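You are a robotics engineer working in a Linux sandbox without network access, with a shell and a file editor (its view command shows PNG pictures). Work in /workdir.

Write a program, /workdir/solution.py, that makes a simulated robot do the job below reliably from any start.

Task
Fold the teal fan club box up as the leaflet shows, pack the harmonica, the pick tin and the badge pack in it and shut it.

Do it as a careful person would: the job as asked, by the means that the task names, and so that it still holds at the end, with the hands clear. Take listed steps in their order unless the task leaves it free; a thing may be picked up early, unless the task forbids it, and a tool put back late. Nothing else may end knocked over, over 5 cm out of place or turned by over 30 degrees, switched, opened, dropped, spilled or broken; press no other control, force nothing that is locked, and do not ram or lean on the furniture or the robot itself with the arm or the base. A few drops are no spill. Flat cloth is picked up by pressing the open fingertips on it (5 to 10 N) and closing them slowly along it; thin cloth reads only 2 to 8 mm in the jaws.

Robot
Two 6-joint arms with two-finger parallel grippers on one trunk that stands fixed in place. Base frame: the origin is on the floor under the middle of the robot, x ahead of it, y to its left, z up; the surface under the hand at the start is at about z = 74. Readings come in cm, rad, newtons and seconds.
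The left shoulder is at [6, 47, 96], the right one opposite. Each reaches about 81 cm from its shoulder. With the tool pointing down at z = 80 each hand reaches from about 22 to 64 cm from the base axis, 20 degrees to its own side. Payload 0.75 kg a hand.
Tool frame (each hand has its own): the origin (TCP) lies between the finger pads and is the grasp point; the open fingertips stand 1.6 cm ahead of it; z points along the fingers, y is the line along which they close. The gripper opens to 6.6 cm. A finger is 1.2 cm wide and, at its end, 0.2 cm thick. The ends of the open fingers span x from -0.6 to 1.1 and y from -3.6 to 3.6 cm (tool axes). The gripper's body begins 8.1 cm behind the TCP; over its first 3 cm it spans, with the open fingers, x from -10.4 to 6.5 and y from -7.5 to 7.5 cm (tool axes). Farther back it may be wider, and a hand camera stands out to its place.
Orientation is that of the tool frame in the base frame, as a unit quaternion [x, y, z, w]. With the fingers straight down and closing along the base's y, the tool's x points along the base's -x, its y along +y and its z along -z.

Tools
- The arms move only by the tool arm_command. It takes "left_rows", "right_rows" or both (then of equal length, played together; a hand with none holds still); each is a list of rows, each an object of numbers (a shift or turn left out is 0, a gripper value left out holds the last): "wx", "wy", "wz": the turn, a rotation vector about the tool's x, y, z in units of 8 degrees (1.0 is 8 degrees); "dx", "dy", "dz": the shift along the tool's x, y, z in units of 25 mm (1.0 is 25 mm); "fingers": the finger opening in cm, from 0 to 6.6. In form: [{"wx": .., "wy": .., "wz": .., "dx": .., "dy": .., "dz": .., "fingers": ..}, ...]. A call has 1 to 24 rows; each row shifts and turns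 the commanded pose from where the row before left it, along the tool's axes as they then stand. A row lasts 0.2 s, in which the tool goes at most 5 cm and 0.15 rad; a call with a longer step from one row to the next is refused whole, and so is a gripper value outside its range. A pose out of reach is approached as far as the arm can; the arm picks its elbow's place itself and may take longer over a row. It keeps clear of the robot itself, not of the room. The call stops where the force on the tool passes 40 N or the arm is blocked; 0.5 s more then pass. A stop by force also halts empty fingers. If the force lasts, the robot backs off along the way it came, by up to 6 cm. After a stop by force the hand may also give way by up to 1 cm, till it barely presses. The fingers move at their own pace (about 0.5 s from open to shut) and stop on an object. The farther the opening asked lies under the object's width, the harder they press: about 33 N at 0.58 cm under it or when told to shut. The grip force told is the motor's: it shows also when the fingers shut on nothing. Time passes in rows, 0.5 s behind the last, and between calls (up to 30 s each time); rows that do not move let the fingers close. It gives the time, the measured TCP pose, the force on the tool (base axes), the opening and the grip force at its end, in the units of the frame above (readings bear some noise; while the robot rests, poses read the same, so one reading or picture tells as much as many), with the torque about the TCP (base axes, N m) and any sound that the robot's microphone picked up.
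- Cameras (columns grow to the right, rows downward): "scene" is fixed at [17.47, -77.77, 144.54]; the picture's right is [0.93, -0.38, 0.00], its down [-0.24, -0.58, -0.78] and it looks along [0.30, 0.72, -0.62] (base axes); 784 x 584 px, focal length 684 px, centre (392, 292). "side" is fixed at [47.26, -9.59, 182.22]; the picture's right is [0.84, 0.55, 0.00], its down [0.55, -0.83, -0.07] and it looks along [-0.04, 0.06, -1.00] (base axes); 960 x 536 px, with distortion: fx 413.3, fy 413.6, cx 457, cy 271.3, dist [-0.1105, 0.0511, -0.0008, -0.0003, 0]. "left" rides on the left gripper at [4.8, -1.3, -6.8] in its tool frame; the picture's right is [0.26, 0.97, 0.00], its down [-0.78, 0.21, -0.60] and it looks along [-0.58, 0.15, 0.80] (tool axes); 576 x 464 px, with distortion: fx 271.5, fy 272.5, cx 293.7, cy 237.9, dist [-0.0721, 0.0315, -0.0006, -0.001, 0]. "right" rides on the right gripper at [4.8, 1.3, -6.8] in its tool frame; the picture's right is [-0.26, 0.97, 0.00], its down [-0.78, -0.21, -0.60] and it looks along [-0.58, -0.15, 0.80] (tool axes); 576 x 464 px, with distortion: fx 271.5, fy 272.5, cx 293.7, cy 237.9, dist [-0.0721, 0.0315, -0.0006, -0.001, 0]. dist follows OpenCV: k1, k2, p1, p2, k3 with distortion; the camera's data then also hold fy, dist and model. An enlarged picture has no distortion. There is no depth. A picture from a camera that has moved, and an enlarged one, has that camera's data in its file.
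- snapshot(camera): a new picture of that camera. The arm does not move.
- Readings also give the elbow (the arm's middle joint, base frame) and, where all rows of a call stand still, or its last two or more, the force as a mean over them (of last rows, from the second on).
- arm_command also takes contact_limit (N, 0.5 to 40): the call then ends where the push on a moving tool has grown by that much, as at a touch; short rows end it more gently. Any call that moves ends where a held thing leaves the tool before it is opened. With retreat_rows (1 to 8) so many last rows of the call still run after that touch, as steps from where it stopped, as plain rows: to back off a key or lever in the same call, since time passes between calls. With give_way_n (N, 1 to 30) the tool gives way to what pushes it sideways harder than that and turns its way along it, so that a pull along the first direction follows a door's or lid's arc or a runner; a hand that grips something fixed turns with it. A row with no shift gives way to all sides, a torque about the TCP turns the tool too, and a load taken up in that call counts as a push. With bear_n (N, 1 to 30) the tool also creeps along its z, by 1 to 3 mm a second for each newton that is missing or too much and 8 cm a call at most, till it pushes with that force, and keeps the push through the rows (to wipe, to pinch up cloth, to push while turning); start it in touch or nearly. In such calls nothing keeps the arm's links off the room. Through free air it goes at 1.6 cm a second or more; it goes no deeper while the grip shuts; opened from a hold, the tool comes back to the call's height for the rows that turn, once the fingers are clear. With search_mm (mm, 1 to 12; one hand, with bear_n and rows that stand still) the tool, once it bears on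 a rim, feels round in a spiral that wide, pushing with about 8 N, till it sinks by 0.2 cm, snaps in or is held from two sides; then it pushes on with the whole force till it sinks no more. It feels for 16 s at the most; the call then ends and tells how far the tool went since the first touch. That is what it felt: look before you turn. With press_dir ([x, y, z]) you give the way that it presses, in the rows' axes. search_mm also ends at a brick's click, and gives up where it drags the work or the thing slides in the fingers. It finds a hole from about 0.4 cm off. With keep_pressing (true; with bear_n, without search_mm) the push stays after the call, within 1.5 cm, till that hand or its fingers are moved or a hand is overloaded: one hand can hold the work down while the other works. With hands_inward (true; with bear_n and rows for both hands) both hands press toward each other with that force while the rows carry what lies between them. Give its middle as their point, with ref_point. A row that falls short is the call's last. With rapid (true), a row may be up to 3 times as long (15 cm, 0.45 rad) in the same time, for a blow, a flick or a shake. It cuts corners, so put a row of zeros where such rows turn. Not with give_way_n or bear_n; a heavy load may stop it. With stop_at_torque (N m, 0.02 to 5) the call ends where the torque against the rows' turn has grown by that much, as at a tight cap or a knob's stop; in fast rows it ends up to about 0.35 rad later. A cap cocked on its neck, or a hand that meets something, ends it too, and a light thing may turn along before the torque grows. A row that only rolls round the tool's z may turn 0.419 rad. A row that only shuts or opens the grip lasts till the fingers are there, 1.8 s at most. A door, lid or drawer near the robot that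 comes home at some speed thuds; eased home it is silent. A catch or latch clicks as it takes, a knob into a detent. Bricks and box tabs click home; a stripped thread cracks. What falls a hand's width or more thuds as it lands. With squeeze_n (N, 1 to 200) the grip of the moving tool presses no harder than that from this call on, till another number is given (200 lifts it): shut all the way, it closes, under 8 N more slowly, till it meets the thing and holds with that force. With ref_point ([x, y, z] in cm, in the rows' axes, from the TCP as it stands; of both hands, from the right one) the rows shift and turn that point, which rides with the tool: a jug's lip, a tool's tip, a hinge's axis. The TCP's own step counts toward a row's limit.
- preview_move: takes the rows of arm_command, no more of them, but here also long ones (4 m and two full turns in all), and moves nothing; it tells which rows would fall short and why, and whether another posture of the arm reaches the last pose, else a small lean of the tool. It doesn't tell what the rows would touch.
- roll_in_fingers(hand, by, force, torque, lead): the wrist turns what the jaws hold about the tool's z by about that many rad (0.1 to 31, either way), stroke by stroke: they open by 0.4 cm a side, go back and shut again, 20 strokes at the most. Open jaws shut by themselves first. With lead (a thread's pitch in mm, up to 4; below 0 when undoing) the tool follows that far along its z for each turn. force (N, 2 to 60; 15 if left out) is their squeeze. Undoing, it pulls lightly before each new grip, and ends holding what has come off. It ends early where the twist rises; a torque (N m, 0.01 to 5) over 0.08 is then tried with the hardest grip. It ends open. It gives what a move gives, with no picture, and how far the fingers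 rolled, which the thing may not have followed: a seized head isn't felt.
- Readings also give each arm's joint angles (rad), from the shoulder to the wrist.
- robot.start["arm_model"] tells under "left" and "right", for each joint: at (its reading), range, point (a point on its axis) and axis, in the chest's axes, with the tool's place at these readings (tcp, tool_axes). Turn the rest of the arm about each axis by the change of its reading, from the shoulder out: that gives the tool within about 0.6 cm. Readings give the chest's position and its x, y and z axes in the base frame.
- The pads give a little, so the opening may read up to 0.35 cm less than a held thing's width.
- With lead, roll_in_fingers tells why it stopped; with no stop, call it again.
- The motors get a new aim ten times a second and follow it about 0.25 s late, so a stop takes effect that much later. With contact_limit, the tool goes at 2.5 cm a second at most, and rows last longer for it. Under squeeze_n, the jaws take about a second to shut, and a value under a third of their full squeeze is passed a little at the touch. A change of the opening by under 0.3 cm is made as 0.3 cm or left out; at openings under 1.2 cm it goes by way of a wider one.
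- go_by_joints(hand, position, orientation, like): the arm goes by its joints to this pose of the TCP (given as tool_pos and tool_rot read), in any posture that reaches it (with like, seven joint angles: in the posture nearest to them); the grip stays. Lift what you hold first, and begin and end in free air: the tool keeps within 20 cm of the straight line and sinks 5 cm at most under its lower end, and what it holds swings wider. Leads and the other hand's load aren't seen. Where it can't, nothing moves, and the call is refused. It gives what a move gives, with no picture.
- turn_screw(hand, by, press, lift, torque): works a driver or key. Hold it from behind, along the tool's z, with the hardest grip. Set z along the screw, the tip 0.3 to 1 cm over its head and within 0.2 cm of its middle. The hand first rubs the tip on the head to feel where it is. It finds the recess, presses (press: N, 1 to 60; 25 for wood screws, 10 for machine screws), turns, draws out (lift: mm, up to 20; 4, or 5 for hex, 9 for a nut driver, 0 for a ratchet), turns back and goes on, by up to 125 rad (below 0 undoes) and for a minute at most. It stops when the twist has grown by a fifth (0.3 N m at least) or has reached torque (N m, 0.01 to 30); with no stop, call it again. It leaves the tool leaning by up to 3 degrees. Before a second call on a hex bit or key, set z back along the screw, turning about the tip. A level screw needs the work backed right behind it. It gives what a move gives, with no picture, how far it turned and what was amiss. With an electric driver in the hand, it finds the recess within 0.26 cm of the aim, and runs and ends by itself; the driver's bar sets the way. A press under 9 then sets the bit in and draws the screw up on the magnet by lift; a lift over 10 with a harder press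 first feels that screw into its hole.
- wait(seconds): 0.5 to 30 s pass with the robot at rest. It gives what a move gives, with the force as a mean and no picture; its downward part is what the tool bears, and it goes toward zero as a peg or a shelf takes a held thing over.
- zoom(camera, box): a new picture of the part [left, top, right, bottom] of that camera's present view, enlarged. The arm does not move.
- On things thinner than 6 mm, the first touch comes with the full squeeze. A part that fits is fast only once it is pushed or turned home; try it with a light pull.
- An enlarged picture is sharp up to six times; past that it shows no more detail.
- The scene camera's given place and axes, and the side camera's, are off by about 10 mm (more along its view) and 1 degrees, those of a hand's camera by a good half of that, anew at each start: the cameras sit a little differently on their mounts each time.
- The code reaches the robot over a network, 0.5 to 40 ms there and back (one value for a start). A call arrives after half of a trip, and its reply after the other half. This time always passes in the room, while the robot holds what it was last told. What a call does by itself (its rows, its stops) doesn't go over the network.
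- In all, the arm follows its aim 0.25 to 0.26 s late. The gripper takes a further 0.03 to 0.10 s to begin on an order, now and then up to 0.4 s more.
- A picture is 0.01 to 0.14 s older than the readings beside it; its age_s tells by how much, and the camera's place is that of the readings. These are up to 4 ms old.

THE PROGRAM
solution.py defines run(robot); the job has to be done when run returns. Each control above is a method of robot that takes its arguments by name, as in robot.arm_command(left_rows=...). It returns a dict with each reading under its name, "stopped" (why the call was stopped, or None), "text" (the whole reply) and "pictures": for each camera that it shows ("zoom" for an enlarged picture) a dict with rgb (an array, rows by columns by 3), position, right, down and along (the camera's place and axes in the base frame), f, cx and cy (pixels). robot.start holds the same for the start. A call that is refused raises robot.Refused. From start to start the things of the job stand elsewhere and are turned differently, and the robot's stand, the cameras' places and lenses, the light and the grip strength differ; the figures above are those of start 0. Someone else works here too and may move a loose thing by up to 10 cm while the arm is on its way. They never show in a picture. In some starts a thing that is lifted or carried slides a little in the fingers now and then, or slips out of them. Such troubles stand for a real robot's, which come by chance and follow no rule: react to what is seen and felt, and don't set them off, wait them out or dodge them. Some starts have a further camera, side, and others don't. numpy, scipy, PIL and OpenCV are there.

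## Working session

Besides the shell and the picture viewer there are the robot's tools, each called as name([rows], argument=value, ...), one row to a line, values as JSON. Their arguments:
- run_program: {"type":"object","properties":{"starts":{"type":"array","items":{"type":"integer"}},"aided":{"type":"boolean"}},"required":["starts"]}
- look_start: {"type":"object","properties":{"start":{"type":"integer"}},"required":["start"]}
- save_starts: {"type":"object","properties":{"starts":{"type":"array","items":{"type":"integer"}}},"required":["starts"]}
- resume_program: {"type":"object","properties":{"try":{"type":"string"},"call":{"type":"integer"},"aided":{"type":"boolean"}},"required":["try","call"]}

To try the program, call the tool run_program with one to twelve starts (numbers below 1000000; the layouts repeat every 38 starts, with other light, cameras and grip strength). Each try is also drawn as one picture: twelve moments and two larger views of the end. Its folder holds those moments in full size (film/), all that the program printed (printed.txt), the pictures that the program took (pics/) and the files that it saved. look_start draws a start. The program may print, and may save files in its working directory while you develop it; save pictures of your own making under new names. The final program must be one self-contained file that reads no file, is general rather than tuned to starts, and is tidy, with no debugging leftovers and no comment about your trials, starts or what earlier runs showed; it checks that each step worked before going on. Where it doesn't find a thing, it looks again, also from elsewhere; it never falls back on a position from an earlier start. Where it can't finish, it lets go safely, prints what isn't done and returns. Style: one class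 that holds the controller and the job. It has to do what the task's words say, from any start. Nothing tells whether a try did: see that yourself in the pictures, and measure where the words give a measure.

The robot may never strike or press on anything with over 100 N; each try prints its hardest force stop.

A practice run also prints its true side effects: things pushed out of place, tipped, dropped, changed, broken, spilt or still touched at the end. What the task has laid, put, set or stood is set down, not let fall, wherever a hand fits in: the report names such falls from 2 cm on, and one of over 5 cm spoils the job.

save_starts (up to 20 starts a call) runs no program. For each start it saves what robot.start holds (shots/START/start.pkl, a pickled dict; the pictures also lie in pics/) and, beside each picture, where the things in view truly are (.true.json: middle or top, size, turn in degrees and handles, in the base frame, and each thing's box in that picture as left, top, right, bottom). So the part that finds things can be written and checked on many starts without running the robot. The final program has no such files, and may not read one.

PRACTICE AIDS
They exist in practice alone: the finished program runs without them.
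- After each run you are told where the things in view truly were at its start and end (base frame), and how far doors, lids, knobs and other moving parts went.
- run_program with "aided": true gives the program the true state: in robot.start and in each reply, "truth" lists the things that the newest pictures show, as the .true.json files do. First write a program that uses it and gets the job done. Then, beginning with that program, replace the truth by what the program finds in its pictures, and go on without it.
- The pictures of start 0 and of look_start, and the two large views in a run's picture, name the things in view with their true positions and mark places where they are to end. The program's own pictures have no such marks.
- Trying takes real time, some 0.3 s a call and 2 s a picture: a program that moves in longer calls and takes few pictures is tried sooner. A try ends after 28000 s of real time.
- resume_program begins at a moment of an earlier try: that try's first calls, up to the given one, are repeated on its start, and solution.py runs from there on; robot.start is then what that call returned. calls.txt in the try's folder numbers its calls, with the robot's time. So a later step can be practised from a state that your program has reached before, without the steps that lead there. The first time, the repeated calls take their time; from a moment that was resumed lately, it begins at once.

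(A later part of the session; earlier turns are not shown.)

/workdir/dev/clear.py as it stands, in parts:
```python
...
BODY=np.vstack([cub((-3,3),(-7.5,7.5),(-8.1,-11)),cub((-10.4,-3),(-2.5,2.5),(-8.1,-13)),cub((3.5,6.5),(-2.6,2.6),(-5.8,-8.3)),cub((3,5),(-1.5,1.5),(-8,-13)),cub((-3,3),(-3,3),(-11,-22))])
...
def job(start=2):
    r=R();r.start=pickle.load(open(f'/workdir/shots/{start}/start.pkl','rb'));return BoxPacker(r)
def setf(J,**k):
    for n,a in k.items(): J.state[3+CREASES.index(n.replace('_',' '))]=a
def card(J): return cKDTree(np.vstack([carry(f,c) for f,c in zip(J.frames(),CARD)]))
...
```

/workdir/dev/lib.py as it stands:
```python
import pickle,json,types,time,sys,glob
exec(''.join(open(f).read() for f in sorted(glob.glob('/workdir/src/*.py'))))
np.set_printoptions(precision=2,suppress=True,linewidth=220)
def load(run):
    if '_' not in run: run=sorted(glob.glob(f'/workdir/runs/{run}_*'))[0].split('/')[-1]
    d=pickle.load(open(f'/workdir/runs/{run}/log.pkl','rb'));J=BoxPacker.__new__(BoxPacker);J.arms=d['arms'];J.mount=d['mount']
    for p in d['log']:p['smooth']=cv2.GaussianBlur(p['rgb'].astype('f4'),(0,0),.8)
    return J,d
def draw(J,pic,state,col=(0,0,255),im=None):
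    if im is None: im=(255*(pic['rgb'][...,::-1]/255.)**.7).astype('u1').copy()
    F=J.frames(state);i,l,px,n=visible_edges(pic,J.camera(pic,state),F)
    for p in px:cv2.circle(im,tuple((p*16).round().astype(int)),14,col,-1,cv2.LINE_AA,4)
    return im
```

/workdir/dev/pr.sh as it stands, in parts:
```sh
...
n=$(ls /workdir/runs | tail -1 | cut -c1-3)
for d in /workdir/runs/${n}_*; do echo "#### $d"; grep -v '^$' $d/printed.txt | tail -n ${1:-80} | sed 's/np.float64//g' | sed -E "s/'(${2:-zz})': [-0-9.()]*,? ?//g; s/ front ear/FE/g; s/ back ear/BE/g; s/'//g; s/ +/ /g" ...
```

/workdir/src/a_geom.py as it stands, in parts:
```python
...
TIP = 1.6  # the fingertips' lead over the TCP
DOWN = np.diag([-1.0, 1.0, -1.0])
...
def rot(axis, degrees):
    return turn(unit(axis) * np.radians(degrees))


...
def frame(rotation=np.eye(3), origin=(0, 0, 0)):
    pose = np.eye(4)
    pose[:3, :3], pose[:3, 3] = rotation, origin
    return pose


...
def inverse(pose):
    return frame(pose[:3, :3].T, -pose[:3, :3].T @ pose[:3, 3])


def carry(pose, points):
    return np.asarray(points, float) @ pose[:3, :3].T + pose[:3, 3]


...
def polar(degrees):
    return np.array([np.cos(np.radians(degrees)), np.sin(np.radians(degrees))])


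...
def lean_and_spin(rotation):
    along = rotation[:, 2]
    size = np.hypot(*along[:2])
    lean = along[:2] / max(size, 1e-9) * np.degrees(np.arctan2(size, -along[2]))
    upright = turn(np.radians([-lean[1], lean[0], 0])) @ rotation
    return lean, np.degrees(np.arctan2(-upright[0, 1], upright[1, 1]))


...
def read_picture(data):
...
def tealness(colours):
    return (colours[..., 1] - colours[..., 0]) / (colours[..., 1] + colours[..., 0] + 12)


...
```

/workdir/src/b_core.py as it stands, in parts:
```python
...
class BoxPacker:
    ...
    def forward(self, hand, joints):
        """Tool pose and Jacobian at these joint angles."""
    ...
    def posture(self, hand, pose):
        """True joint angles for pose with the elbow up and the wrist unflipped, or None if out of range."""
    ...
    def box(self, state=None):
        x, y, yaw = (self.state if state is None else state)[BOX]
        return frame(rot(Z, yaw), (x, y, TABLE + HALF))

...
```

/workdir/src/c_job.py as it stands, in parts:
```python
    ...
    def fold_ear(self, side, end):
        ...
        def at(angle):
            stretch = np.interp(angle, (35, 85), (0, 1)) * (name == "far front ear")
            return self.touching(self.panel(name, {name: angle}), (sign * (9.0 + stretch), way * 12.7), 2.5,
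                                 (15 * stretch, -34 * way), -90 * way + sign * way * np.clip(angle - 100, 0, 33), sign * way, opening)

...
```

View /tmp/a.png

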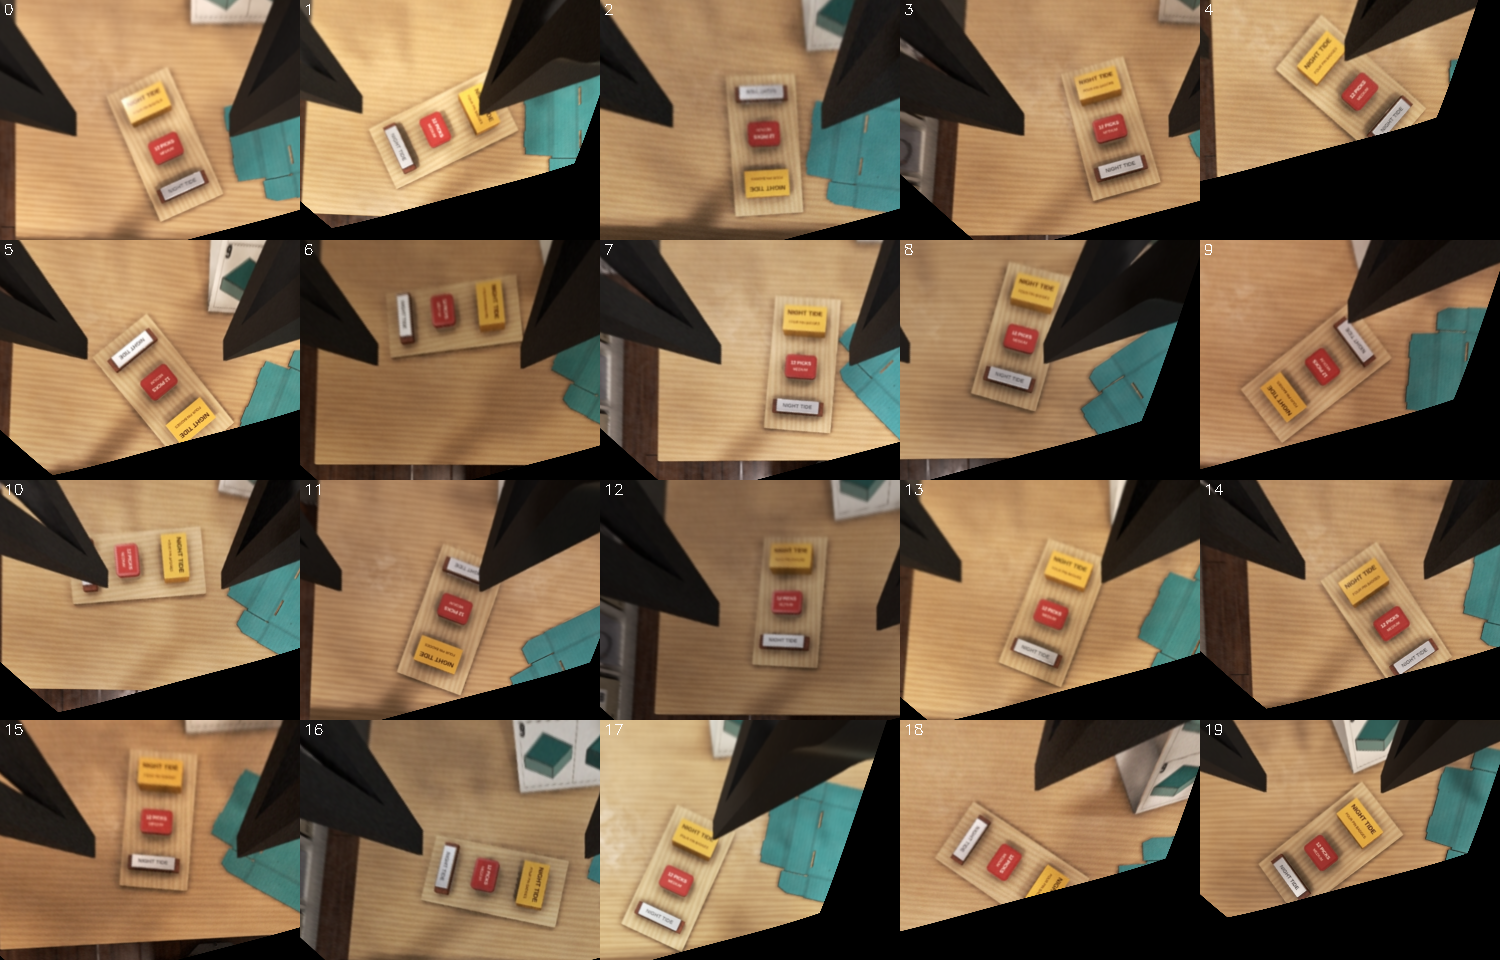

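```bash
cd /workdir; cat > dev/t_pack.py <<'E'
exec(open('/workdir/dev/clear.py').read())
J=job(2);print(J.arms['left']['range'])
setf(J,near=89,far=89,front=89.5,top=90,inner=90,near_front_ear=90,far_front_ear=90,near_back_ear=83,far_back_ear=83,back=33,lid=15,flap=60,near_wing=81,far_wing=81)
def dense(w):
    f=[(0.3+a*(.5+.37*t),sg*(w/2+b*(.2+.44*t)),TIP-t) for t in np.arange(1.5,8,.3) for a in(-1,-.5,0,.5,1) for b in(0,1) for sg in(-1,1)]
    return np.array(f)
for B in((35,-10,0),(34,-9.5,0)):
  J.state[:3]=B;C=card(J);print(B)
  for name,w,c,yaw in(('badge',5,(3.3,1.5),90),('badge',5,(3.3,-3),90),('tin',4.6,(-2.8,1.8),90),('tin',4.6,(-2.8,-3.5),90),('harm',2.7,(0,3.6),0),('harm',2.7,(0,-5.3),0)):
    R=[]
    for flip in(0,180):
      for p in range(-35,36,5):
        for t in range(-20,21,5):
            a=polar(yaw);item=rot([*a,0],t)@rot(Z,yaw)
            T=J.box()@frame(item@rot(Z,flip)@rot(Y,-p)@DOWN,(*c,.6))@frame(origin=(-.25,0,-TIP))
            q=J.posture('left',T)
            if q is None: continue
            b=C.query(carry(T,BODY))[0].min()-.15;f=C.query(carry(T,dense(w+.6)))[0].min()-.15
            le,sp=lean_and_spin(T[:3,:3])
            R.append((min(b/2,f+.3,(q[2]-.35)*4)-.015*abs(t),flip,p,t,*le,sp,b,f,q[2],q[3],q[4],q[5],carry(T,BODY)[:,2].min()-74))
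    R.sort(reverse=True);print(name,c)
    for r in R[:3]:print('   ',np.round(r,2).tolist())
E
python3 dev/t_pack.py
```

```text
[[-3.05433  3.05433]
 [-1.81514  1.22173]
 [ 0.03491  3.10669]
 [-3.05433  3.05433]
 [-1.8326   2.19911]
 [-3.05433  3.05433]]
(35, -10, 0)
badge (3.3, 1.5)
    [0.74, 0.0, -15.0, -10.0, 9.77, -15.08, 88.68, 2.69, 0.59, 0.85, -0.02, 0.91, 2.6, 6.83]
    [0.74, 0.0, -15.0, -15.0, 14.65, -15.17, 88.01, 1.94, 0.66, 0.93, -0.13, 0.83, 2.68, 6.49]
    [0.61, 0.0, -20.0, -10.0, 9.59, -20.1, 88.23, 2.03, 0.46, 0.99, 0.05, 0.76, 2.54, 5.71]
badge (3.3, -3)
    [0.21, 180.0, 30.0, -10.0, 9.07, -30.14, -92.69, 0.72, 0.07, 0.85, 0.2, 0.67, -0.7, 3.53]
    [0.09, 180.0, 25.0, -20.0, 18.69, -25.49, -94.48, 1.23, 0.09, 0.86, -0.15, 0.65, -0.45, 3.68]
    [0.06, 180.0, 30.0, -15.0, 13.59, -30.32, -94.04, 0.57, 0.28, 0.92, 0.09, 0.57, -0.64, 3.25]
tin (-2.8, 1.8)
    [1.15, 0.0, -15.0, 10.0, -9.77, -15.08, 91.32, 2.61, 1.05, 0.82, 0.31, 1.12, 2.5, 6.83]
    [0.95, 0.0, -15.0, 5.0, -4.89, -15.02, 90.66, 3.29, 0.73, 0.91, 0.24, 1.02, 2.53, 7.12]
    [0.79, 0.0, -20.0, 5.0, -4.8, -20.02, 90.88, 2.77, 0.56, 1.05, 0.32, 0.88, 2.45, 5.98]
tin (-2.8, -3.5)
    [0.36, 180.0, 30.0, 5.0, -4.53, -30.04, -88.66, 1.29, 0.13, 0.86, 0.44, 0.81, -0.73, 3.79]
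    [0.3, 180.0, 35.0, 0.0, -0.0, -35.0, -90.0, 0.61, 0.01, 1.05, 0.52, 0.59, -0.86, 3.23]
    [0.27, 180.0, 30.0, 0.0, -0.0, -30.0, -90.0, 1.43, -0.03, 0.94, 0.36, 0.71, -0.71, 4.03]
harm (0, 3.6)
    [0.37, 180.0, -20.0, 0.0, 20.0, -0.0, 180.0, 2.61, 0.07, 0.83, -0.36, 1.12, -1.81, 6.22]
    [0.26, 180.0, -25.0, 0.0, 25.0, -0.0, 180.0, 2.12, -0.04, 0.89, -0.47, 1.08, -1.72, 5.04]
    [0.23, 180.0, -35.0, 0.0, 35.0, -0.0, 180.0, 1.22, -0.07, 0.98, -0.7, 1.03, -1.52, 2.59]
harm (0, -5.3)
(34, -9.5, 0)
badge (3.3, 1.5)
    [0.87, 0.0, -10.0, -15.0, 14.85, -10.11, 88.68, 2.72, 0.8, 0.87, -0.18, 0.95, 2.74, 7.49]
    [0.85, 0.0, -10.0, -10.0, 9.9, -10.05, 89.12, 3.41, 0.7, 0.78, -0.08, 1.03, 2.66, 7.9]
    [0.74, 0.0, -15.0, -10.0, 9.77, -15.08, 88.68, 2.69, 0.59, 0.94, -0.02, 0.87, 2.62, 6.83]
badge (3.3, -3)
    [0.46, 180.0, 25.0, -15.0, 14.03, -25.27, -93.34, 1.43, 0.38, 0.88, -0.02, 0.68, -0.52, 4.0]
    [0.21, 180.0, 30.0, -10.0, 9.07, -30.14, -92.69, 0.72, 0.07, 0.94, 0.2, 0.62, -0.7, 3.53]
    [0.21, 180.0, 30.0, -5.0, 4.53, -30.04, -91.34, 0.92, -0.02, 0.86, 0.3, 0.72, -0.75, 3.79]
tin (-2.8, 1.8)
    [1.15, 0.0, -15.0, 10.0, -9.77, -15.08, 91.32, 2.61, 1.05, 0.91, 0.32, 1.07, 2.49, 6.83]
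    [1.09, 0.0, -10.0, 5.0, -4.95, -10.01, 90.44, 3.77, 0.86, 0.84, 0.18, 1.13, 2.59, 8.21]
    [0.95, 0.0, -15.0, 5.0, -4.89, -15.02, 90.66, 3.29, 0.73, 0.99, 0.24, 0.98, 2.53, 7.12]
tin (-2.8, -3.5)
    [0.43, 180.0, 30.0, 10.0, -9.07, -30.14, -87.31, 1.15, 0.65, 0.88, 0.53, 0.86, -0.76, 3.53]
    [0.36, 180.0, 30.0, 5.0, -4.53, -30.04, -88.66, 1.29, 0.13, 0.95, 0.46, 0.76, -0.75, 3.79]
    [0.3, 180.0, 35.0, 0.0, -0.0, -35.0, -90.0, 0.61, 0.01, 1.12, 0.54, 0.55, -0.88, 3.23]
harm (0, 3.6)
    [0.62, 0.0, 10.0, 0.0, 10.0, 0.0, -0.0, 1.82, 0.32, 0.75, -0.17, 1.22, 1.19, 6.95]
    [0.59, 180.0, -10.0, 0.0, 10.0, -0.0, 180.0, 3.76, 0.29, 0.77, -0.17, 1.21, -1.94, 8.45]
    [0.51, 180.0, -15.0, 0.0, 15.0, -0.0, 180.0, 3.17, 0.21, 0.85, -0.27, 1.14, -1.87, 7.36]
harm (0, -5.3)
```

```bash
cd /workdir; cat > dev/t_pack.py <<'E'
exec(open('/workdir/dev/clear.py').read())
J=job(2);A=J.arms['left']
def wrist(q):
    T=J.forward('left',q)[0];return carry(T,carry(inverse(A['tool']),A['points'][4]))
print('wrist in tool',carry(inverse(A['tool']),A['points'][4]),A['points'][1])
for e in(.3,.45,.6,.75,.9,1.05,1.2):
    q=A['rest'].copy();q[2]=e;print(e,np.linalg.norm(wrist(q)-A['points'][1]).round(2),end='; ')
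setf(J,near=89,far=89,front=89.5,top=90,inner=90,near_front_ear=90,far_front_ear=90,near_back_ear=83,far_back_ear=83,back=33,lid=15,flap=60,near_wing=81,far_wing=81)
def dense(w):
    f=[(0.3+a*(.5+.37*t),sg*(w/2+b*(.2+.44*t)),TIP-t) for t in np.arange(1.5,8,.3) for a in(-1,-.5,0,.5,1) for b in(0,1) for sg in(-1,1)]
    return np.array(f)
for B in((35,-10,0),):
  J.state[:3]=B;C=card(J);print(B)
  for name,w,c,yaw in(('badge',5,(3.3,1.5),90),('tin',4.6,(-2.8,1.8),90),('harm',2.7,(0,-5.8),0),('harm',2.7,(-1,-5.5),0)):
    R=[]
    for flip in(0,180):
      for p in range(-35,36,5):
        for t in range(-35,36,5):
            a=polar(yaw);item=rot([*a,0],t)@rot(Z,yaw)
            T=J.box()@frame(item@rot(Z,flip)@rot(Y,-p)@DOWN,(*c,.6+w/2*abs(np.sin(np.radians(t)))))@frame(origin=(-.25,0,-TIP))
            q=J.posture('left',T)
            if q is None: continue
            b=C.query(carry(T,BODY))[0].min()-.15;f=C.query(carry(T,dense(w+.6)))[0].min()-.15
            le,sp=lean_and_spin(T[:3,:3])
            R.append((min(b/2,f+.3,(q[2]-.7)*3)-.01*abs(t),flip,p,t,*le,sp,b,f,q[2],q[3],q[4],q[5],carry(T,BODY)[:,2].min()-74))
    R.sort(reverse=True);print(name,c)
    for r in R[:4]:print('   ',np.round(r,2).tolist())
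E
python3 dev/t_pack.py
```

```text
wrist in tool [-4.55303157e-03  7.88329255e-03 -1.99725641e+01] [ 5.99 47.   96.  ]
0.3 60.5; 0.45 60.09; 0.6 59.35; 0.75 58.27; 0.9 56.86; 1.05 55.14; 1.2 53.11; (35, -10, 0)
badge (3.3, 1.5)
    [0.79, 0.0, -20.0, -15.0, 14.38, -20.22, 87.34, 1.89, 0.78, 1.06, -0.07, 0.68, 2.62, 6.04]
    [0.77, 0.0, -20.0, -10.0, 9.59, -20.1, 88.23, 2.46, 0.58, 0.99, 0.05, 0.77, 2.54, 6.14]
    [0.71, 0.0, -15.0, -20.0, 19.53, -15.3, 87.34, 1.95, 1.18, 1.0, -0.26, 0.77, 2.78, 6.96]
    [0.58, 0.0, -25.0, -10.0, 9.35, -25.12, 87.78, 1.89, 0.38, 1.1, 0.16, 0.63, 2.44, 4.98]
tin (-2.8, 1.8)
    [0.91, 0.0, -20.0, 5.0, -4.8, -20.02, 90.88, 2.97, 0.66, 1.05, 0.32, 0.89, 2.45, 6.18]
    [0.71, 0.0, -20.0, 10.0, -9.59, -20.1, 91.77, 2.43, 0.88, 0.97, 0.39, 0.98, 2.42, 6.1]
    [0.7, 0.0, -25.0, 5.0, -4.68, -25.03, 91.11, 2.39, 0.45, 1.16, 0.43, 0.76, 2.34, 5.01]
    [0.58, 0.0, -15.0, 5.0, -4.89, -15.02, 90.66, 3.49, 0.8, 0.91, 0.24, 1.03, 2.53, 7.32]
harm (0, -5.8)
    [0.34, 180.0, -10.0, -35.0, 10.64, -34.63, -176.84, 1.61, 0.88, 0.93, 0.19, 0.53, -2.11, 4.59]
    [0.27, 180.0, -20.0, -30.0, 20.91, -28.73, -174.59, 1.21, 0.8, 0.89, -0.26, 0.58, -1.69, 4.61]
    [0.26, 180.0, -15.0, -35.0, 15.96, -34.16, -175.25, 1.21, 0.77, 0.98, -0.02, 0.46, -1.9, 4.21]
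    [0.15, 180.0, -15.0, -30.0, 15.69, -29.29, -175.96, 1.66, 0.91, 0.85, -0.07, 0.62, -1.87, 5.06]
harm (-1, -5.5)
    [0.35, 180.0, -15.0, -30.0, 15.69, -29.29, -175.96, 1.38, 0.93, 0.92, -0.09, 0.59, -1.84, 5.06]
    [0.33, 180.0, -10.0, -35.0, 10.64, -34.63, -176.84, 1.36, 0.9, 0.99, 0.18, 0.49, -2.09, 4.59]
    [0.33, 180.0, -5.0, -35.0, 5.32, -34.91, -178.42, 1.36, 0.95, 0.93, 0.34, 0.58, -2.25, 4.91]
    [0.19, 180.0, -15.0, -35.0, 15.96, -34.16, -175.25, 1.09, 0.8, 1.03, -0.04, 0.43, -1.87, 4.21]
```

```bash
cd /workdir; cat > dev/t_col.py <<'E'
import sys;sys.path.insert(0,'/workdir/dev')
from lib import *
ims=[]
for s in range(20):
    d=pickle.load(open(f'/workdir/shots/{s}/start.pkl','rb'));p=read_picture(d['pictures']['left'])
    c=p['smooth']+4;r=np.log(c[...,0]/c[...,1]);b=np.log(c[...,1]/c[...,2]);wood=(tealness(p['smooth'])<-.04)&(c[...,0]>70)
    r0,b0,g0=np.median(r[wood]),np.median(b[wood]),np.median(c[...,1][wood])
    out=[s,'wood',np.round([r0,b0,g0],2),np.round(np.percentile((b-b0)[wood],[5,93]),2)]
    f=glob.glob(f'/workdir/shots/{s}/pics/*left*.true.json')[0]
    for o in json.load(open(f))['things']:
        if o['name'] in('harmonica','pick tin','badge pack'):
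            l,t,R,B=o['box'];x,y=(l+R)//2,(t+B)//2;sl=np.s_[y-6:y+7,x-6:x+7]
            out+=[o['name'][:3],np.round([np.median(r[sl])-r0,np.median(b[sl])-b0,np.median(c[...,1][sl])/g0],2)]
            if s in(0,1,6,12,17):
                im=cv2.getRectSubPix(p['rgb'],(110,110),(x,y));ims.append(cv2.resize(im,None,fx=2.5,fy=2.5,interpolation=cv2.INTER_CUBIC)[...,::-1])
    print(*out)
while len(ims)%5:ims.append(ims[0]*0)
cv2.imwrite('/tmp/a.png',np.vstack([np.hstack(ims[i:i+5]) for i in range(0,len(ims),5)]))
E
python3 dev/t_col.py
```

```text
0 wood [  0.24   0.33 159.25] [-0.28  0.04] har [-0.17 -0.31  1.11] pic [ 0.48 -0.23  0.65] bad [-0.04  0.23  1.32]
1 wood [  0.2    0.35 179.9 ] [-0.24  0.05] har [-0.16 -0.31  1.22] pic [ 0.42 -0.24  0.73] bad [0.07 0.35 0.3 ]
2 wood [  0.24   0.33 134.49] [-0.25  0.05] har [-0.2  -0.32  1.28] pic [ 0.52 -0.24  0.54] bad [-0.01  0.53  1.31]
3 wood [  0.25   0.36 144.33] [-0.27  0.04] har [-0.19 -0.32  1.23] pic [ 0.66 -0.24  0.48] bad [-0.    0.4   1.25]
4 wood [  0.22   0.33 159.13] [-0.21  0.04] har [-0.18 -0.3   1.17] pic [ 0.67 -0.23  0.47] bad [-0.    0.5   1.25]
5 wood [  0.24   0.35 157.82] [-0.25  0.04] har [-0.22 -0.34  1.51] pic [ 0.54 -0.23  0.52] bad [-0.01  0.51  1.3 ]
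6 wood [  0.3    0.41 106.23] [-0.27  0.03] har [-0.25 -0.36  1.63] pic [ 0.49 -0.26  0.63] bad [0.01 0.49 1.24]
7 wood [  0.19   0.29 160.4 ] [-0.23  0.05] har [-0.15 -0.29  1.16] pic [ 0.57 -0.22  0.55] bad [0.01 0.46 1.24]
8 wood [  0.24   0.32 128.36] [-0.27  0.03] har [-0.2  -0.32  1.22] pic [ 0.59 -0.24  0.6 ] bad [-0.01  0.47  1.34]
9 wood [  0.3    0.34 127.29] [-0.28  0.04] har [-0.2  -0.31  1.31] pic [ 0.48 -0.22  0.64] bad [0.07 0.58 1.11]
10 wood [  0.21   0.33 155.83] [-0.26  0.05] har [-0.1  -0.21  0.26] pic [ 0.41 -0.25  0.74] bad [-0.01  0.45  1.24]
11 wood [  0.26   0.32 131.43] [-0.26  0.06] har [-0.2  -0.31  1.21] pic [ 0.49 -0.24  0.61] bad [0.07 0.57 1.13]
12 wood [  0.25   0.33 106.94] [-0.26  0.03] har [-0.23 -0.34  1.46] pic [ 0.54 -0.26  0.62] bad [0.03 0.38 1.19]
13 wood [  0.25   0.38 149.71] [-0.27  0.04] har [-0.19 -0.32  1.25] pic [ 0.5  -0.23  0.63] bad [-0.    0.48  1.29]
14 wood [  0.25   0.33 143.08] [-0.26  0.04] har [-0.2  -0.32  1.23] pic [ 0.59 -0.23  0.53] bad [0.03 0.42 1.15]
15 wood [  0.31   0.38 128.97] [-0.28  0.05] har [-0.21 -0.31  1.38] pic [ 0.54 -0.23  0.64] bad [0.02 0.49 1.3 ]
16 wood [  0.22   0.32 127.81] [-0.23  0.04] har [-0.21 -0.33  1.37] pic [ 0.51 -0.26  0.6 ] bad [0.04 0.52 1.16]
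17 wood [  0.16   0.3  177.56] [-0.14  0.07] har [-0.16 -0.29  1.23] pic [ 0.49 -0.21  0.62] bad [0.04 0.48 1.09]
18 wood [  0.24   0.32 147.66] [-0.27  0.05] har [-0.19 -0.3   1.37] pic [ 0.46 -0.23  0.66] bad [0.03 0.56 1.19]
19 wood [  0.26   0.34 138.17] [-0.28  0.05] har [-0.21 -0.31  1.42] pic [ 0.6  -0.23  0.51] bad [0.01 0.54 1.29]
```

View /tmp/a.png

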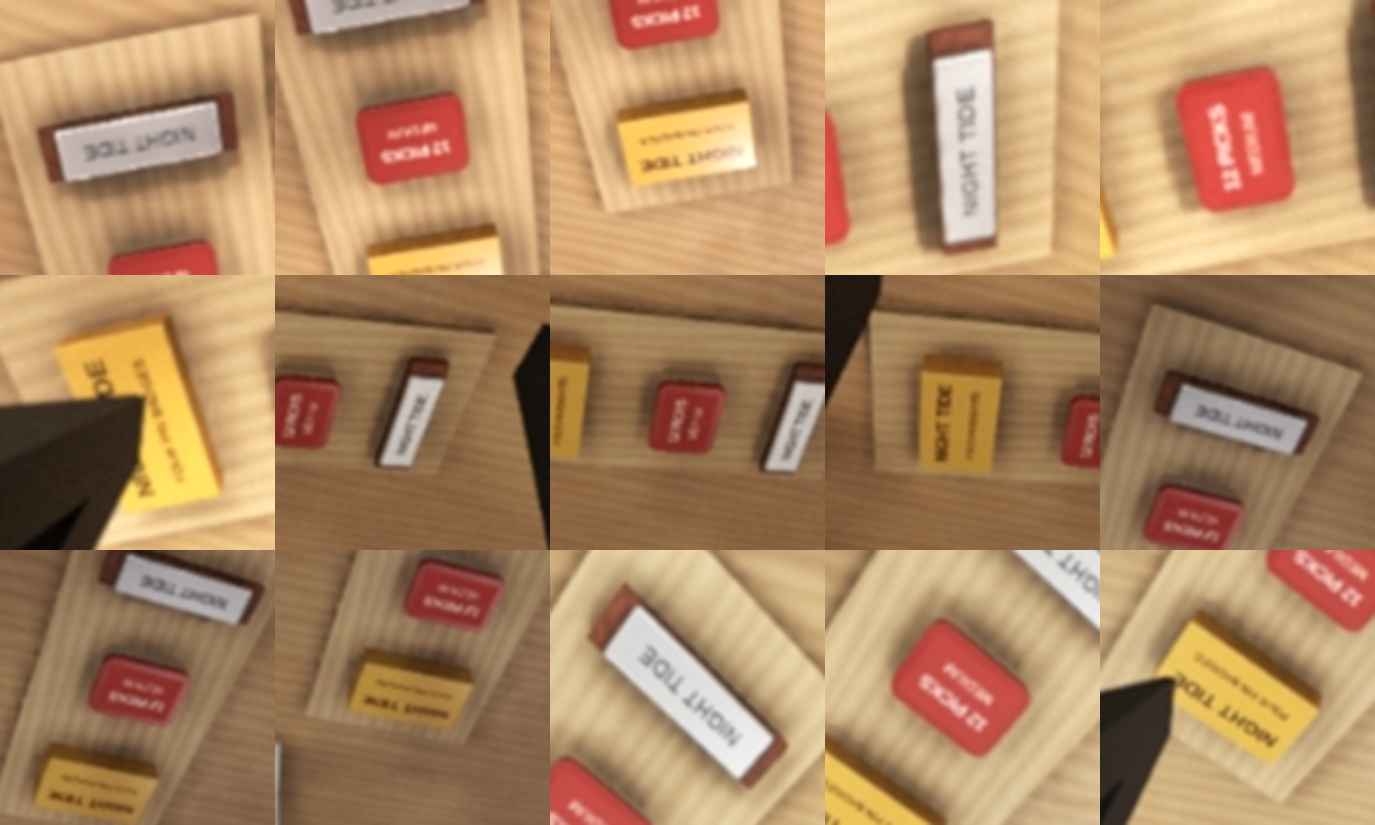

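```bash
cd /workdir; cat runs/*/printed.txt | grep -E 'STOPPED|NOTE' | sed -E 's/call [0-9]+//; s/[0-9.]+/N/g' | sort | uniq -c | sort -rn | cut -c1-260 | head -24; grep -rh "body" runs/*/printed.txt runs/*/calls.txt | head -3 | cut -c1-400; head -c 600 runs/060_start2/calls.txt; ls runs/060_start2
```

```text
     15    STOPPED  stopped in row N (right hand): the force on the tool passed its limit at N N (the readings are from after the stop); the commanded pose is now the measured one
     13    NOTE  right hand out of reach, approached as far as the arm can: row N (row N: joint N at its end (N is at the shoulder); short by N cm and N rad)
      8    STOPPED  stopped in row N (right hand): the held thing left the tool; the commanded pose is now the measured one
      7    STOPPED  stopped in row N (left hand): the held thing left the tool; the commanded pose is now the measured one
      6    NOTE  right hand out of reach, approached as far as the arm can: row N (row N: the arm would meet the robot's body; short by N cm and N rad)
      1    STOPPED  stopped in row N (left hand): the force on the tool passed its limit at N N (the readings are from after the stop); the commanded pose is now the measured one
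      1    NOTE  heard: thud
      1    NOTE  heard: click, click
   NOTE call 33 right hand out of reach, approached as far as the arm can: row 13 (row 13: the arm would meet the robot's body; short by 0.6 cm and 0.0 rad)
   NOTE call 34 right hand out of reach, approached as far as the arm can: row 1 (row 1: the arm would meet the robot's body; short by 0.6 cm and 0.0 rad)
   NOTE call 203 right hand out of reach, approached as far as the arm can: row 4 (row 4: the arm would meet the robot's body; short by 0.3 cm and 0.0 rad)
1 1.6 s go_by_joints
2 2.3 s go_by_joints
3 4.1 s arm_command
4 6.4 s arm_command
5 6.4 s snapshot
6 9.3 s arm_command
7 9.3 s snapshot
8 13.1 s arm_command
9 13.2 s snapshot
10 16.6 s arm_command
11 16.6 s snapshot
12 19.4 s arm_command
13 19.4 s snapshot
14 23.7 s arm_command
15 23.7 s snapshot
16 23.8 s snapshot
17 26.0 s arm_command
18 26.0 s snapshot
19 27.8 s arm_command
20 28.8 s arm_command
21 29.7 s arm_command
22 30.8 s arm_command
23 34.1 s arm_command
24 35.1 s arm_command
25 36.0 s arm_command
26 37.7 s arm_command
27 37.7 s snapshot
28 39.6 s arm_command
29 40.7 s arm_command
30 calls.txt
ck_home.pkl
film
film.png
log.pkl
pics
printed.txt
solution.py
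```

```bash
cd /workdir; for r in 054 055 060; do echo "## $r"; grep -v '^$' runs/${r}_*/printed.txt | sed 's/np.float64//g' | sed -E "s/'(near back ear|far back ear)': [-0-9.()]*,? ?//g; s/ front ear/FE/g; s/'//g; s/ +/ /g" | cut -c1-215 | head -32; done
```

```text
## 054
 est [35.09 -9.43 0.63] {front: (46.0), top: (2.2), inner: (31.0), near: (82.8), nearFE: (79.5), far: (79.5), farFE: (82.5), }
 B (60, 2, 35) [11.36 8.59] [15.26 5.07] 444 (34.4, -10.0, 74.1, 1.0, 0) {front: 57.3, inner: 33.6, near: 81.2, nearFE: 82.1, far: 79.7, farFE: 83.0, } aim [ 0. 13.12 7.01] is [-0.14 13.31 6.83] F [-3. 4. 1.] w 5.25
 B (80, 3, 38) [7.94 8.74] [11.86 5.25] 446 (34.4, -10.0, 74.1, 1.0, 0) {front: 77.0, top: 2.7, inner: 38.3, near: 79.9, nearFE: 86.6, far: 78.8, farFE: 86.3, } aim [0. 9.71 7.21] is [-0.17 9.9 7. ] F [-4. 6. 2.] w 
 B (87, 5, 46) [6.26 8.26] [10.16 4.75] 448 (34.4, -10.0, 74.1, 1.0, 0) {front: 85.2, top: 4.5, inner: 44.9, near: 79.8, nearFE: 88.5, far: 78.6, farFE: 88.4, } aim [0. 8.08 6.59] is [-0.16 8.21 6.5 ] F [-4. 6. 4.] 
 B (89, 10, 65) [4.92 7.09] [8.85 3.55] 450 (34.4, -10.0, 74.1, 1.0, 0) {front: 89.5, top: 8.5, inner: 60.6, near: 79.8, nearFE: 89.6, far: 78.6, farFE: 89.8, } aim [0. 6.92 5.09] is [-0.13 6.89 5.32] F [-4. 5. 5.] 
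 B (90, 11, 85) [4.65 5.51] [8.62 1.97] 452 (34.4, -10.0, 74.1, 1.0, 0) {front: 89.1, top: 11.8, inner: 84.7, near: 79.8, nearFE: 89.4, far: 79.0, farFE: 90.7, } aim [-0. 6.65 3.64] is [-0.15 6.63 3.74] F [-2. 4. 6.
 B (90, 11, 100) [4.52 4.96] [8.86 1.86] 454 (34.4, -10.0, 74.1, 1.0, 0) {front: 90.9, top: 10.2, inner: 93.4, near: 80.2, nearFE: 92.4, far: 80.1, farFE: 92.2, } aim [-0. 7.03 2.9 ] is [-0.09 6.69 3.41] F [-4. 6. 1
 B (90, 11, 116) [4.8 4.21] [8.68 2.07] 456 (34.5, -10.0, 74.1, 1.0, 0) {front: 90.6, top: 12.5, inner: 104.2, near: 81.7, nearFE: 91.1, far: 81.7, farFE: 91.1, } aim [-0. 7.27 2.42] is [-0.06 6.74 3.14] F [-4. 5. 1
 STOPPED call 457 stopped in row 5 (left hand): the held thing left the tool; the commanded pose is now the measured one
 STOPPED call 459 stopped in row 4 (left hand): the held thing left the tool; the commanded pose is now the measured one
 B (90, 22, 120) [5.27 3.29] [8.61 1.97] 462 (34.5, -9.9, 74.1, 1.0, 0) {front: 89.6, top: 16.7, inner: 116.4, near: 84.0, nearFE: 89.6, far: 84.0, farFE: 89.6, } aim [-0. 7.55 2.02] is [0.04 6.94 2.63] F [-1. -2. 1
 B (90, 35, 120) [5.74 2.73] [8.49 1.98] 464 (34.5, -9.9, 74.1, 1.0, 0) {front: 89.6, top: 27.5, inner: 117.4, near: 85.4, nearFE: 89.5, far: 85.4, farFE: 89.5, } aim [-0. 7.85 1.74] is [-0.01 7.12 2.35] F [-2. 2. 9
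 STOPPED call 465 stopped in row 5 (left hand): the held thing left the tool; the commanded pose is now the measured one
 B (90, 47, 121) [6.69 1.91] [8.71 1.59] 468 (34.6, -9.8, 74.1, 1.0, 0) {front: 90.4, top: 39.7, inner: 123.6, near: 87.1, nearFE: 89.8, far: 87.2, farFE: 89.8, } aim [-0. 8.21 1.54] is [-0.16 7.7 1.75] F [ 0. -4. 4
 B (90, 56, 121) [7.05 1.6 ] [8.57 1.47] 470 (34.6, -9.8, 74.1, 1.0, 0) {front: 90.5, top: 47.1, inner: 123.2, near: 87.3, nearFE: 89.9, far: 87.4, farFE: 89.9, } aim [-0. 8.48 1.45] is [-0.2 7.81 1.53] F [-3. 2. 4.
 STOPPED call 471 stopped in row 4 (left hand): the held thing left the tool; the commanded pose is now the measured one
 pinched 474 (34.5, -9.7, 74.1, 1.0, 0) {front: 90.6, top: 53.5, inner: 122.3, near: 87.6, nearFE: 89.9, far: 87.8, farFE: 89.9, } aim [-3.9 8.35 1.5 ] is [-3.49 8.1 1.78] F [ 7. -14. -3.] w 1.26 3.1
== checkpoint pinched call 476 t 670.9
 est [35.07 -9.36 1.3 ] {front: (89.9), top: (52.1), inner: (122.0), near: (88.2), nearFE: (90.0), far: (87.3), farFE: (90.0), }
 over 484 (34.2, -9.3, 74.1, 1.0, 0) {front: 90.4, top: 53.3, inner: 120.2, near: 87.7, nearFE: 89.9, far: 87.8, farFE: 89.9, } aim [5.8 8.6 6.3] is [5.78 8.64 6.29] F [ 4. 3. -3.] w 0.0 5.7
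 press 6 486 (34.3, -9.3, 74.5, 1.0, 2) {front: 90.3, top: 54.3, inner: 119.8, back: -1.6, near: 87.7, nearFE: 89.8, far: 87.8, farFE: 89.8, } aim [5.8 8.6 5.1] is [5.84 8.74 5.63] F [-4. -5. 14.] w 0.0 5.9
 press 12 488 (34.3, -9.2, 74.6, 2.0, 3) {front: 90.2, top: 57.4, inner: 117.4, back: -1.6, near: 87.8, nearFE: 89.7, far: 87.8, farFE: 89.7, } aim [5.8 8.6 5.1] is [5.87 8.82 5.61] F [-9. -7. 21.] w 0.0 5.3
 press 18 490 (34.3, -9.2, 74.5, 2.0, 3) {front: 89.6, top: 69.9, inner: 106.3, back: -2.1, near: 88.3, nearFE: 89.6, far: 88.3, farFE: 89.6, } aim [5.8 8.6 5.1] is [5.84 8.76 5.48] F [ 2. 0. 26.] w 0.0 5.6
 press 24 492 (34.3, -9.2, 74.5, 2.0, 2) {front: 89.6, top: 70.0, inner: 106.2, back: -2.1, near: 88.3, nearFE: 89.6, far: 88.3, farFE: 89.6, } aim [5.8 8.6 5.1] is [5.85 8.75 5.47] F [-1. -1. 33.] w 0.0 5.8
 squeezed 494 (34.3, -9.2, 74.4, 2.0, 2) {front: 89.6, top: 70.0, inner: 106.4, back: -2.1, near: 88.3, nearFE: 89.6, far: 88.3, farFE: 89.6, } aim [-3.79 8.33 1.5 ] is [-3.65 8.5 1.7 ] F [ 1. -1. 0.] w 1.11 12.4
 opened 496 (34.3, -9.2, 74.4, 2.0, 2) {front: 89.6, top: 70.1, inner: 106.4, back: -2.0, near: 88.3, nearFE: 89.6, far: 88.3, farFE: 89.6, } aim [-3.79 8.33 1.5 ] is [-3.88 8.41 1.72] F [ 0. -0. -1.] w 3.03 0.1
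 off 498 (34.3, -8.4, 74.1, 1.0, 0) {front: 88.0, top: 54.0, inner: 98.4, near: 87.5, nearFE: 89.4, far: 87.5, farFE: 89.4, } aim [ 6. -0. 8.] is [ 6.04 -0.38 7.85] F [ 9. 5. -3.] w 0.0 6.0
 NOTE call 502 heard: thud
 done 503 (32.8, 12.4, 76.9, -7.0, 7) {front: 50.2, top: 37.9, inner: 72.3, lid: 2.4, near: 82.3, nearFE: 81.1, far: 80.0, farFE: 83.2} aim [ -5.77 -20.6 24.25] is [ -6.1 -20.74 24.38] F [3. 2. 0.] w 0.0 5.9
== checkpoint locked call 503 t 701.9
## 055
 squeezed 487 (34.2, -9.3, 74.1, 1.0, 0) {front: 90.5, top: 54.6, inner: 121.0, near: 87.7, nearFE: 89.9, far: 87.8, } aim [-3.78 8.31 1.5 ] is [-3.75 8.33 1.7 ] F [ 2. -6. -0.] w 1.11 4.4
 press 6 489 (34.2, -9.3, 74.4, 1.0, 2) {front: 90.5, top: 58.2, inner: 119.6, back: -1.6, near: 87.9, nearFE: 90.0, far: 87.9, } aim [5.8 8.5 5.1] is [5.83 8.04 5.28] F [-1. -1. 16.] w 0.0 5.2
 press 12 491 (34.3, -9.3, 74.4, 2.0, 2) {front: 90.5, top: 61.3, inner: 118.3, back: -1.6, near: 88.0, nearFE: 90.0, far: 88.0, } aim [5.8 8.5 5.1] is [5.86 8.02 5.26] F [-2. -2. 22.] w 0.0 5.8
 NOTE call 492 heard: click, click
 press 18 493 (34.2, -9.3, 74.3, 1.0, 1) {front: 89.6, top: 80.5, inner: 99.9, near: 88.8, nearFE: 89.6, far: 88.8, } aim [5.8 8.5 5.1] is [5.87 7.92 5.08] F [-4. -4. 27.] w 0.0 5.3
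 squeezed 495 (34.2, -9.3, 74.3, 1.0, 1) {front: 89.6, top: 80.5, inner: 99.9, near: 88.8, nearFE: 89.6, far: 88.8, } aim [-3.78 8.31 1.5 ] is [-3.71 8.49 1.72] F [ 1. -0. 0.] w 0.89 14.6
 squeezed 497 (34.2, -9.3, 74.3, 1.0, 1) {front: 89.6, top: 80.5, inner: 99.9, near: 88.8, nearFE: 89.6, far: 88.8, } aim [-3.78 8.31 1.5 ] is [-3.69 8.49 1.71] F [ 2. -6. -0.] w 0.85 27.4
 press 24 499 (34.3, -9.3, 74.3, 1.0, 1) {front: 89.6, top: 80.5, inner: 99.9, near: 88.8, nearFE: 89.6, far: 88.8, } aim [5.8 8.5 5.1] is [5.88 7.91 5.08] F [-11. -8. 34.] w 0.0 6.0
 STOPPED call 500 stopped in row 3 (right hand): the force on the tool passed its limit at 40 N (the readings are from after the stop); the commanded pose is now the measured one
 press 30 501 (34.3, -9.3, 74.3, 2.0, 1) {front: 89.6, top: 80.5, inner: 99.9, near: 88.8, nearFE: 89.6, far: 88.8, } aim [5.83 7.91 5.05] is [5.87 7.93 5.09] F [4. 1. 3.] w 0.0 0.1
 opened 503 (34.3, -9.2, 74.3, 2.0, 1) {front: 89.5, top: 79.8, inner: 99.2, near: 88.8, nearFE: 89.6, far: 88.8, } aim [-3.73 8.47 1.66] is [-3.68 8.44 1.72] F [ 1. -4. 0.] w 5.0 0.1
 off 505 (34.3, -9.2, 74.2, 2.0, 0) {front: 89.5, top: 79.8, inner: 99.2, near: 88.8, nearFE: 89.6, far: 88.8, } aim [ 6. -0. 8.] is [ 5.9 -0.19 7.84] F [10. 5. -2.] w 0.0 0.0
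== checkpoint pressed call 505 t 697.2
## 060
 press 6 511 (34.3, -9.2, 74.2, 2.0, 0) {front: 89.5, top: 79.8, inner: 99.2, near: 88.8, nearFE: 89.6, far: 88.8, } aim [5.8 8.5 5. ] is [6.64 7.17 4.42] F [-4. -3. 6.] w 0.0 0.0
 press 14 513 (34.3, -9.2, 74.2, 2.0, 0) {front: 89.5, top: 79.8, inner: 99.2, near: 88.8, nearFE: 89.6, far: 88.8, } aim [5.8 8.5 5. ] is [6.72 7.16 4.38] F [-6. -5. 18.] w 0.0 0.1
 press 22 515 (34.3, -9.2, 74.2, 2.0, 0) {front: 89.5, top: 79.8, inner: 99.2, near: 88.8, nearFE: 89.6, far: 88.8, } aim [5.8 8.5 5. ] is [6.72 7.15 4.37] F [-2. -4. 24.] w 0.0 0.0
 held 517 (34.3, -9.2, 74.2, 2.0, 0) {front: 89.5, top: 79.8, inner: 99.2, near: 88.8, nearFE: 89.6, far: 88.7, } aim [5.8 8.5 5. ] is [6.72 7.15 4.37] F [-2. -4. 24.] w 0.0 0.0
 off 519 (34.3, -9.0, 74.2, 2.0, 0) {front: 89.5, top: 79.8, inner: 99.2, near: 88.8, nearFE: 89.6, far: 88.7, } aim [ 6. -0. 8.] is [ 5.95 -0.1 8.08] F [ 9. 4. -3.] w 0.0 0.0
 press 6 531 (34.3, -9.0, 74.7, 2.0, 4) {front: 89.5, top: 79.9, inner: 99.1, back: -1.7, near: 88.8, nearFE: 89.6, far: 88.7, farFE: 89.6, } aim [-0. 8.15 5. ] is [-0.19 8.34 5.31] F [-0. -2. 14.] w 0.07 0.0
 press 14 533 (34.3, -8.9, 74.9, 2.0, 5) {front: 89.5, top: 80.1, inner: 99.0, back: -1.7, near: 88.7, nearFE: 89.6, far: 88.7, farFE: 89.6, } aim [-0. 8.15 5. ] is [-0.16 8.47 5.32] F [ 2. 3. 24.] w 0.07 0.0
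 press 22 535 (34.4, -8.9, 74.7, 2.0, 4) {front: 89.5, top: 83.4, inner: 95.8, back: -1.7, near: 88.8, nearFE: 89.6, far: 88.8, farFE: 89.6, } aim [-0. 8.15 5. ] is [-0.15 8.39 5.25] F [ 2. -0. 28.] w 0.07 0.0
 held 537 (34.4, -8.8, 74.3, 2.0, 1) {front: 89.5, top: 94.0, inner: 86.5, near: 89.6, nearFE: 89.6, far: 89.6, farFE: 89.6, } aim [-0. 8.15 5. ] is [-0.15 8.39 5.25] F [ 2. -0. 28.] w 0.07 0.0
 off 540 (34.4, -8.8, 74.2, 2.0, 0) {front: 89.4, top: 92.8, inner: 86.4, near: 89.7, nearFE: 89.6, far: 89.7, farFE: 89.6, } aim [-0.15 8.39 13.25] is [-0.4 8.51 13.31] F [-0. 1. -3.] w 0.07 0.1
 later 542 (34.4, -8.8, 74.2, 2.0, 0) {front: 89.4, top: 92.8, inner: 86.4, near: 89.7, nearFE: 89.6, far: 89.7, farFE: 89.6, } aim [-0.15 8.39 13.25] is [-0.4 8.51 13.31] F [-0. 1. -3.] w 0.07 0.1
== checkpoint home call 542 t 750.3
```

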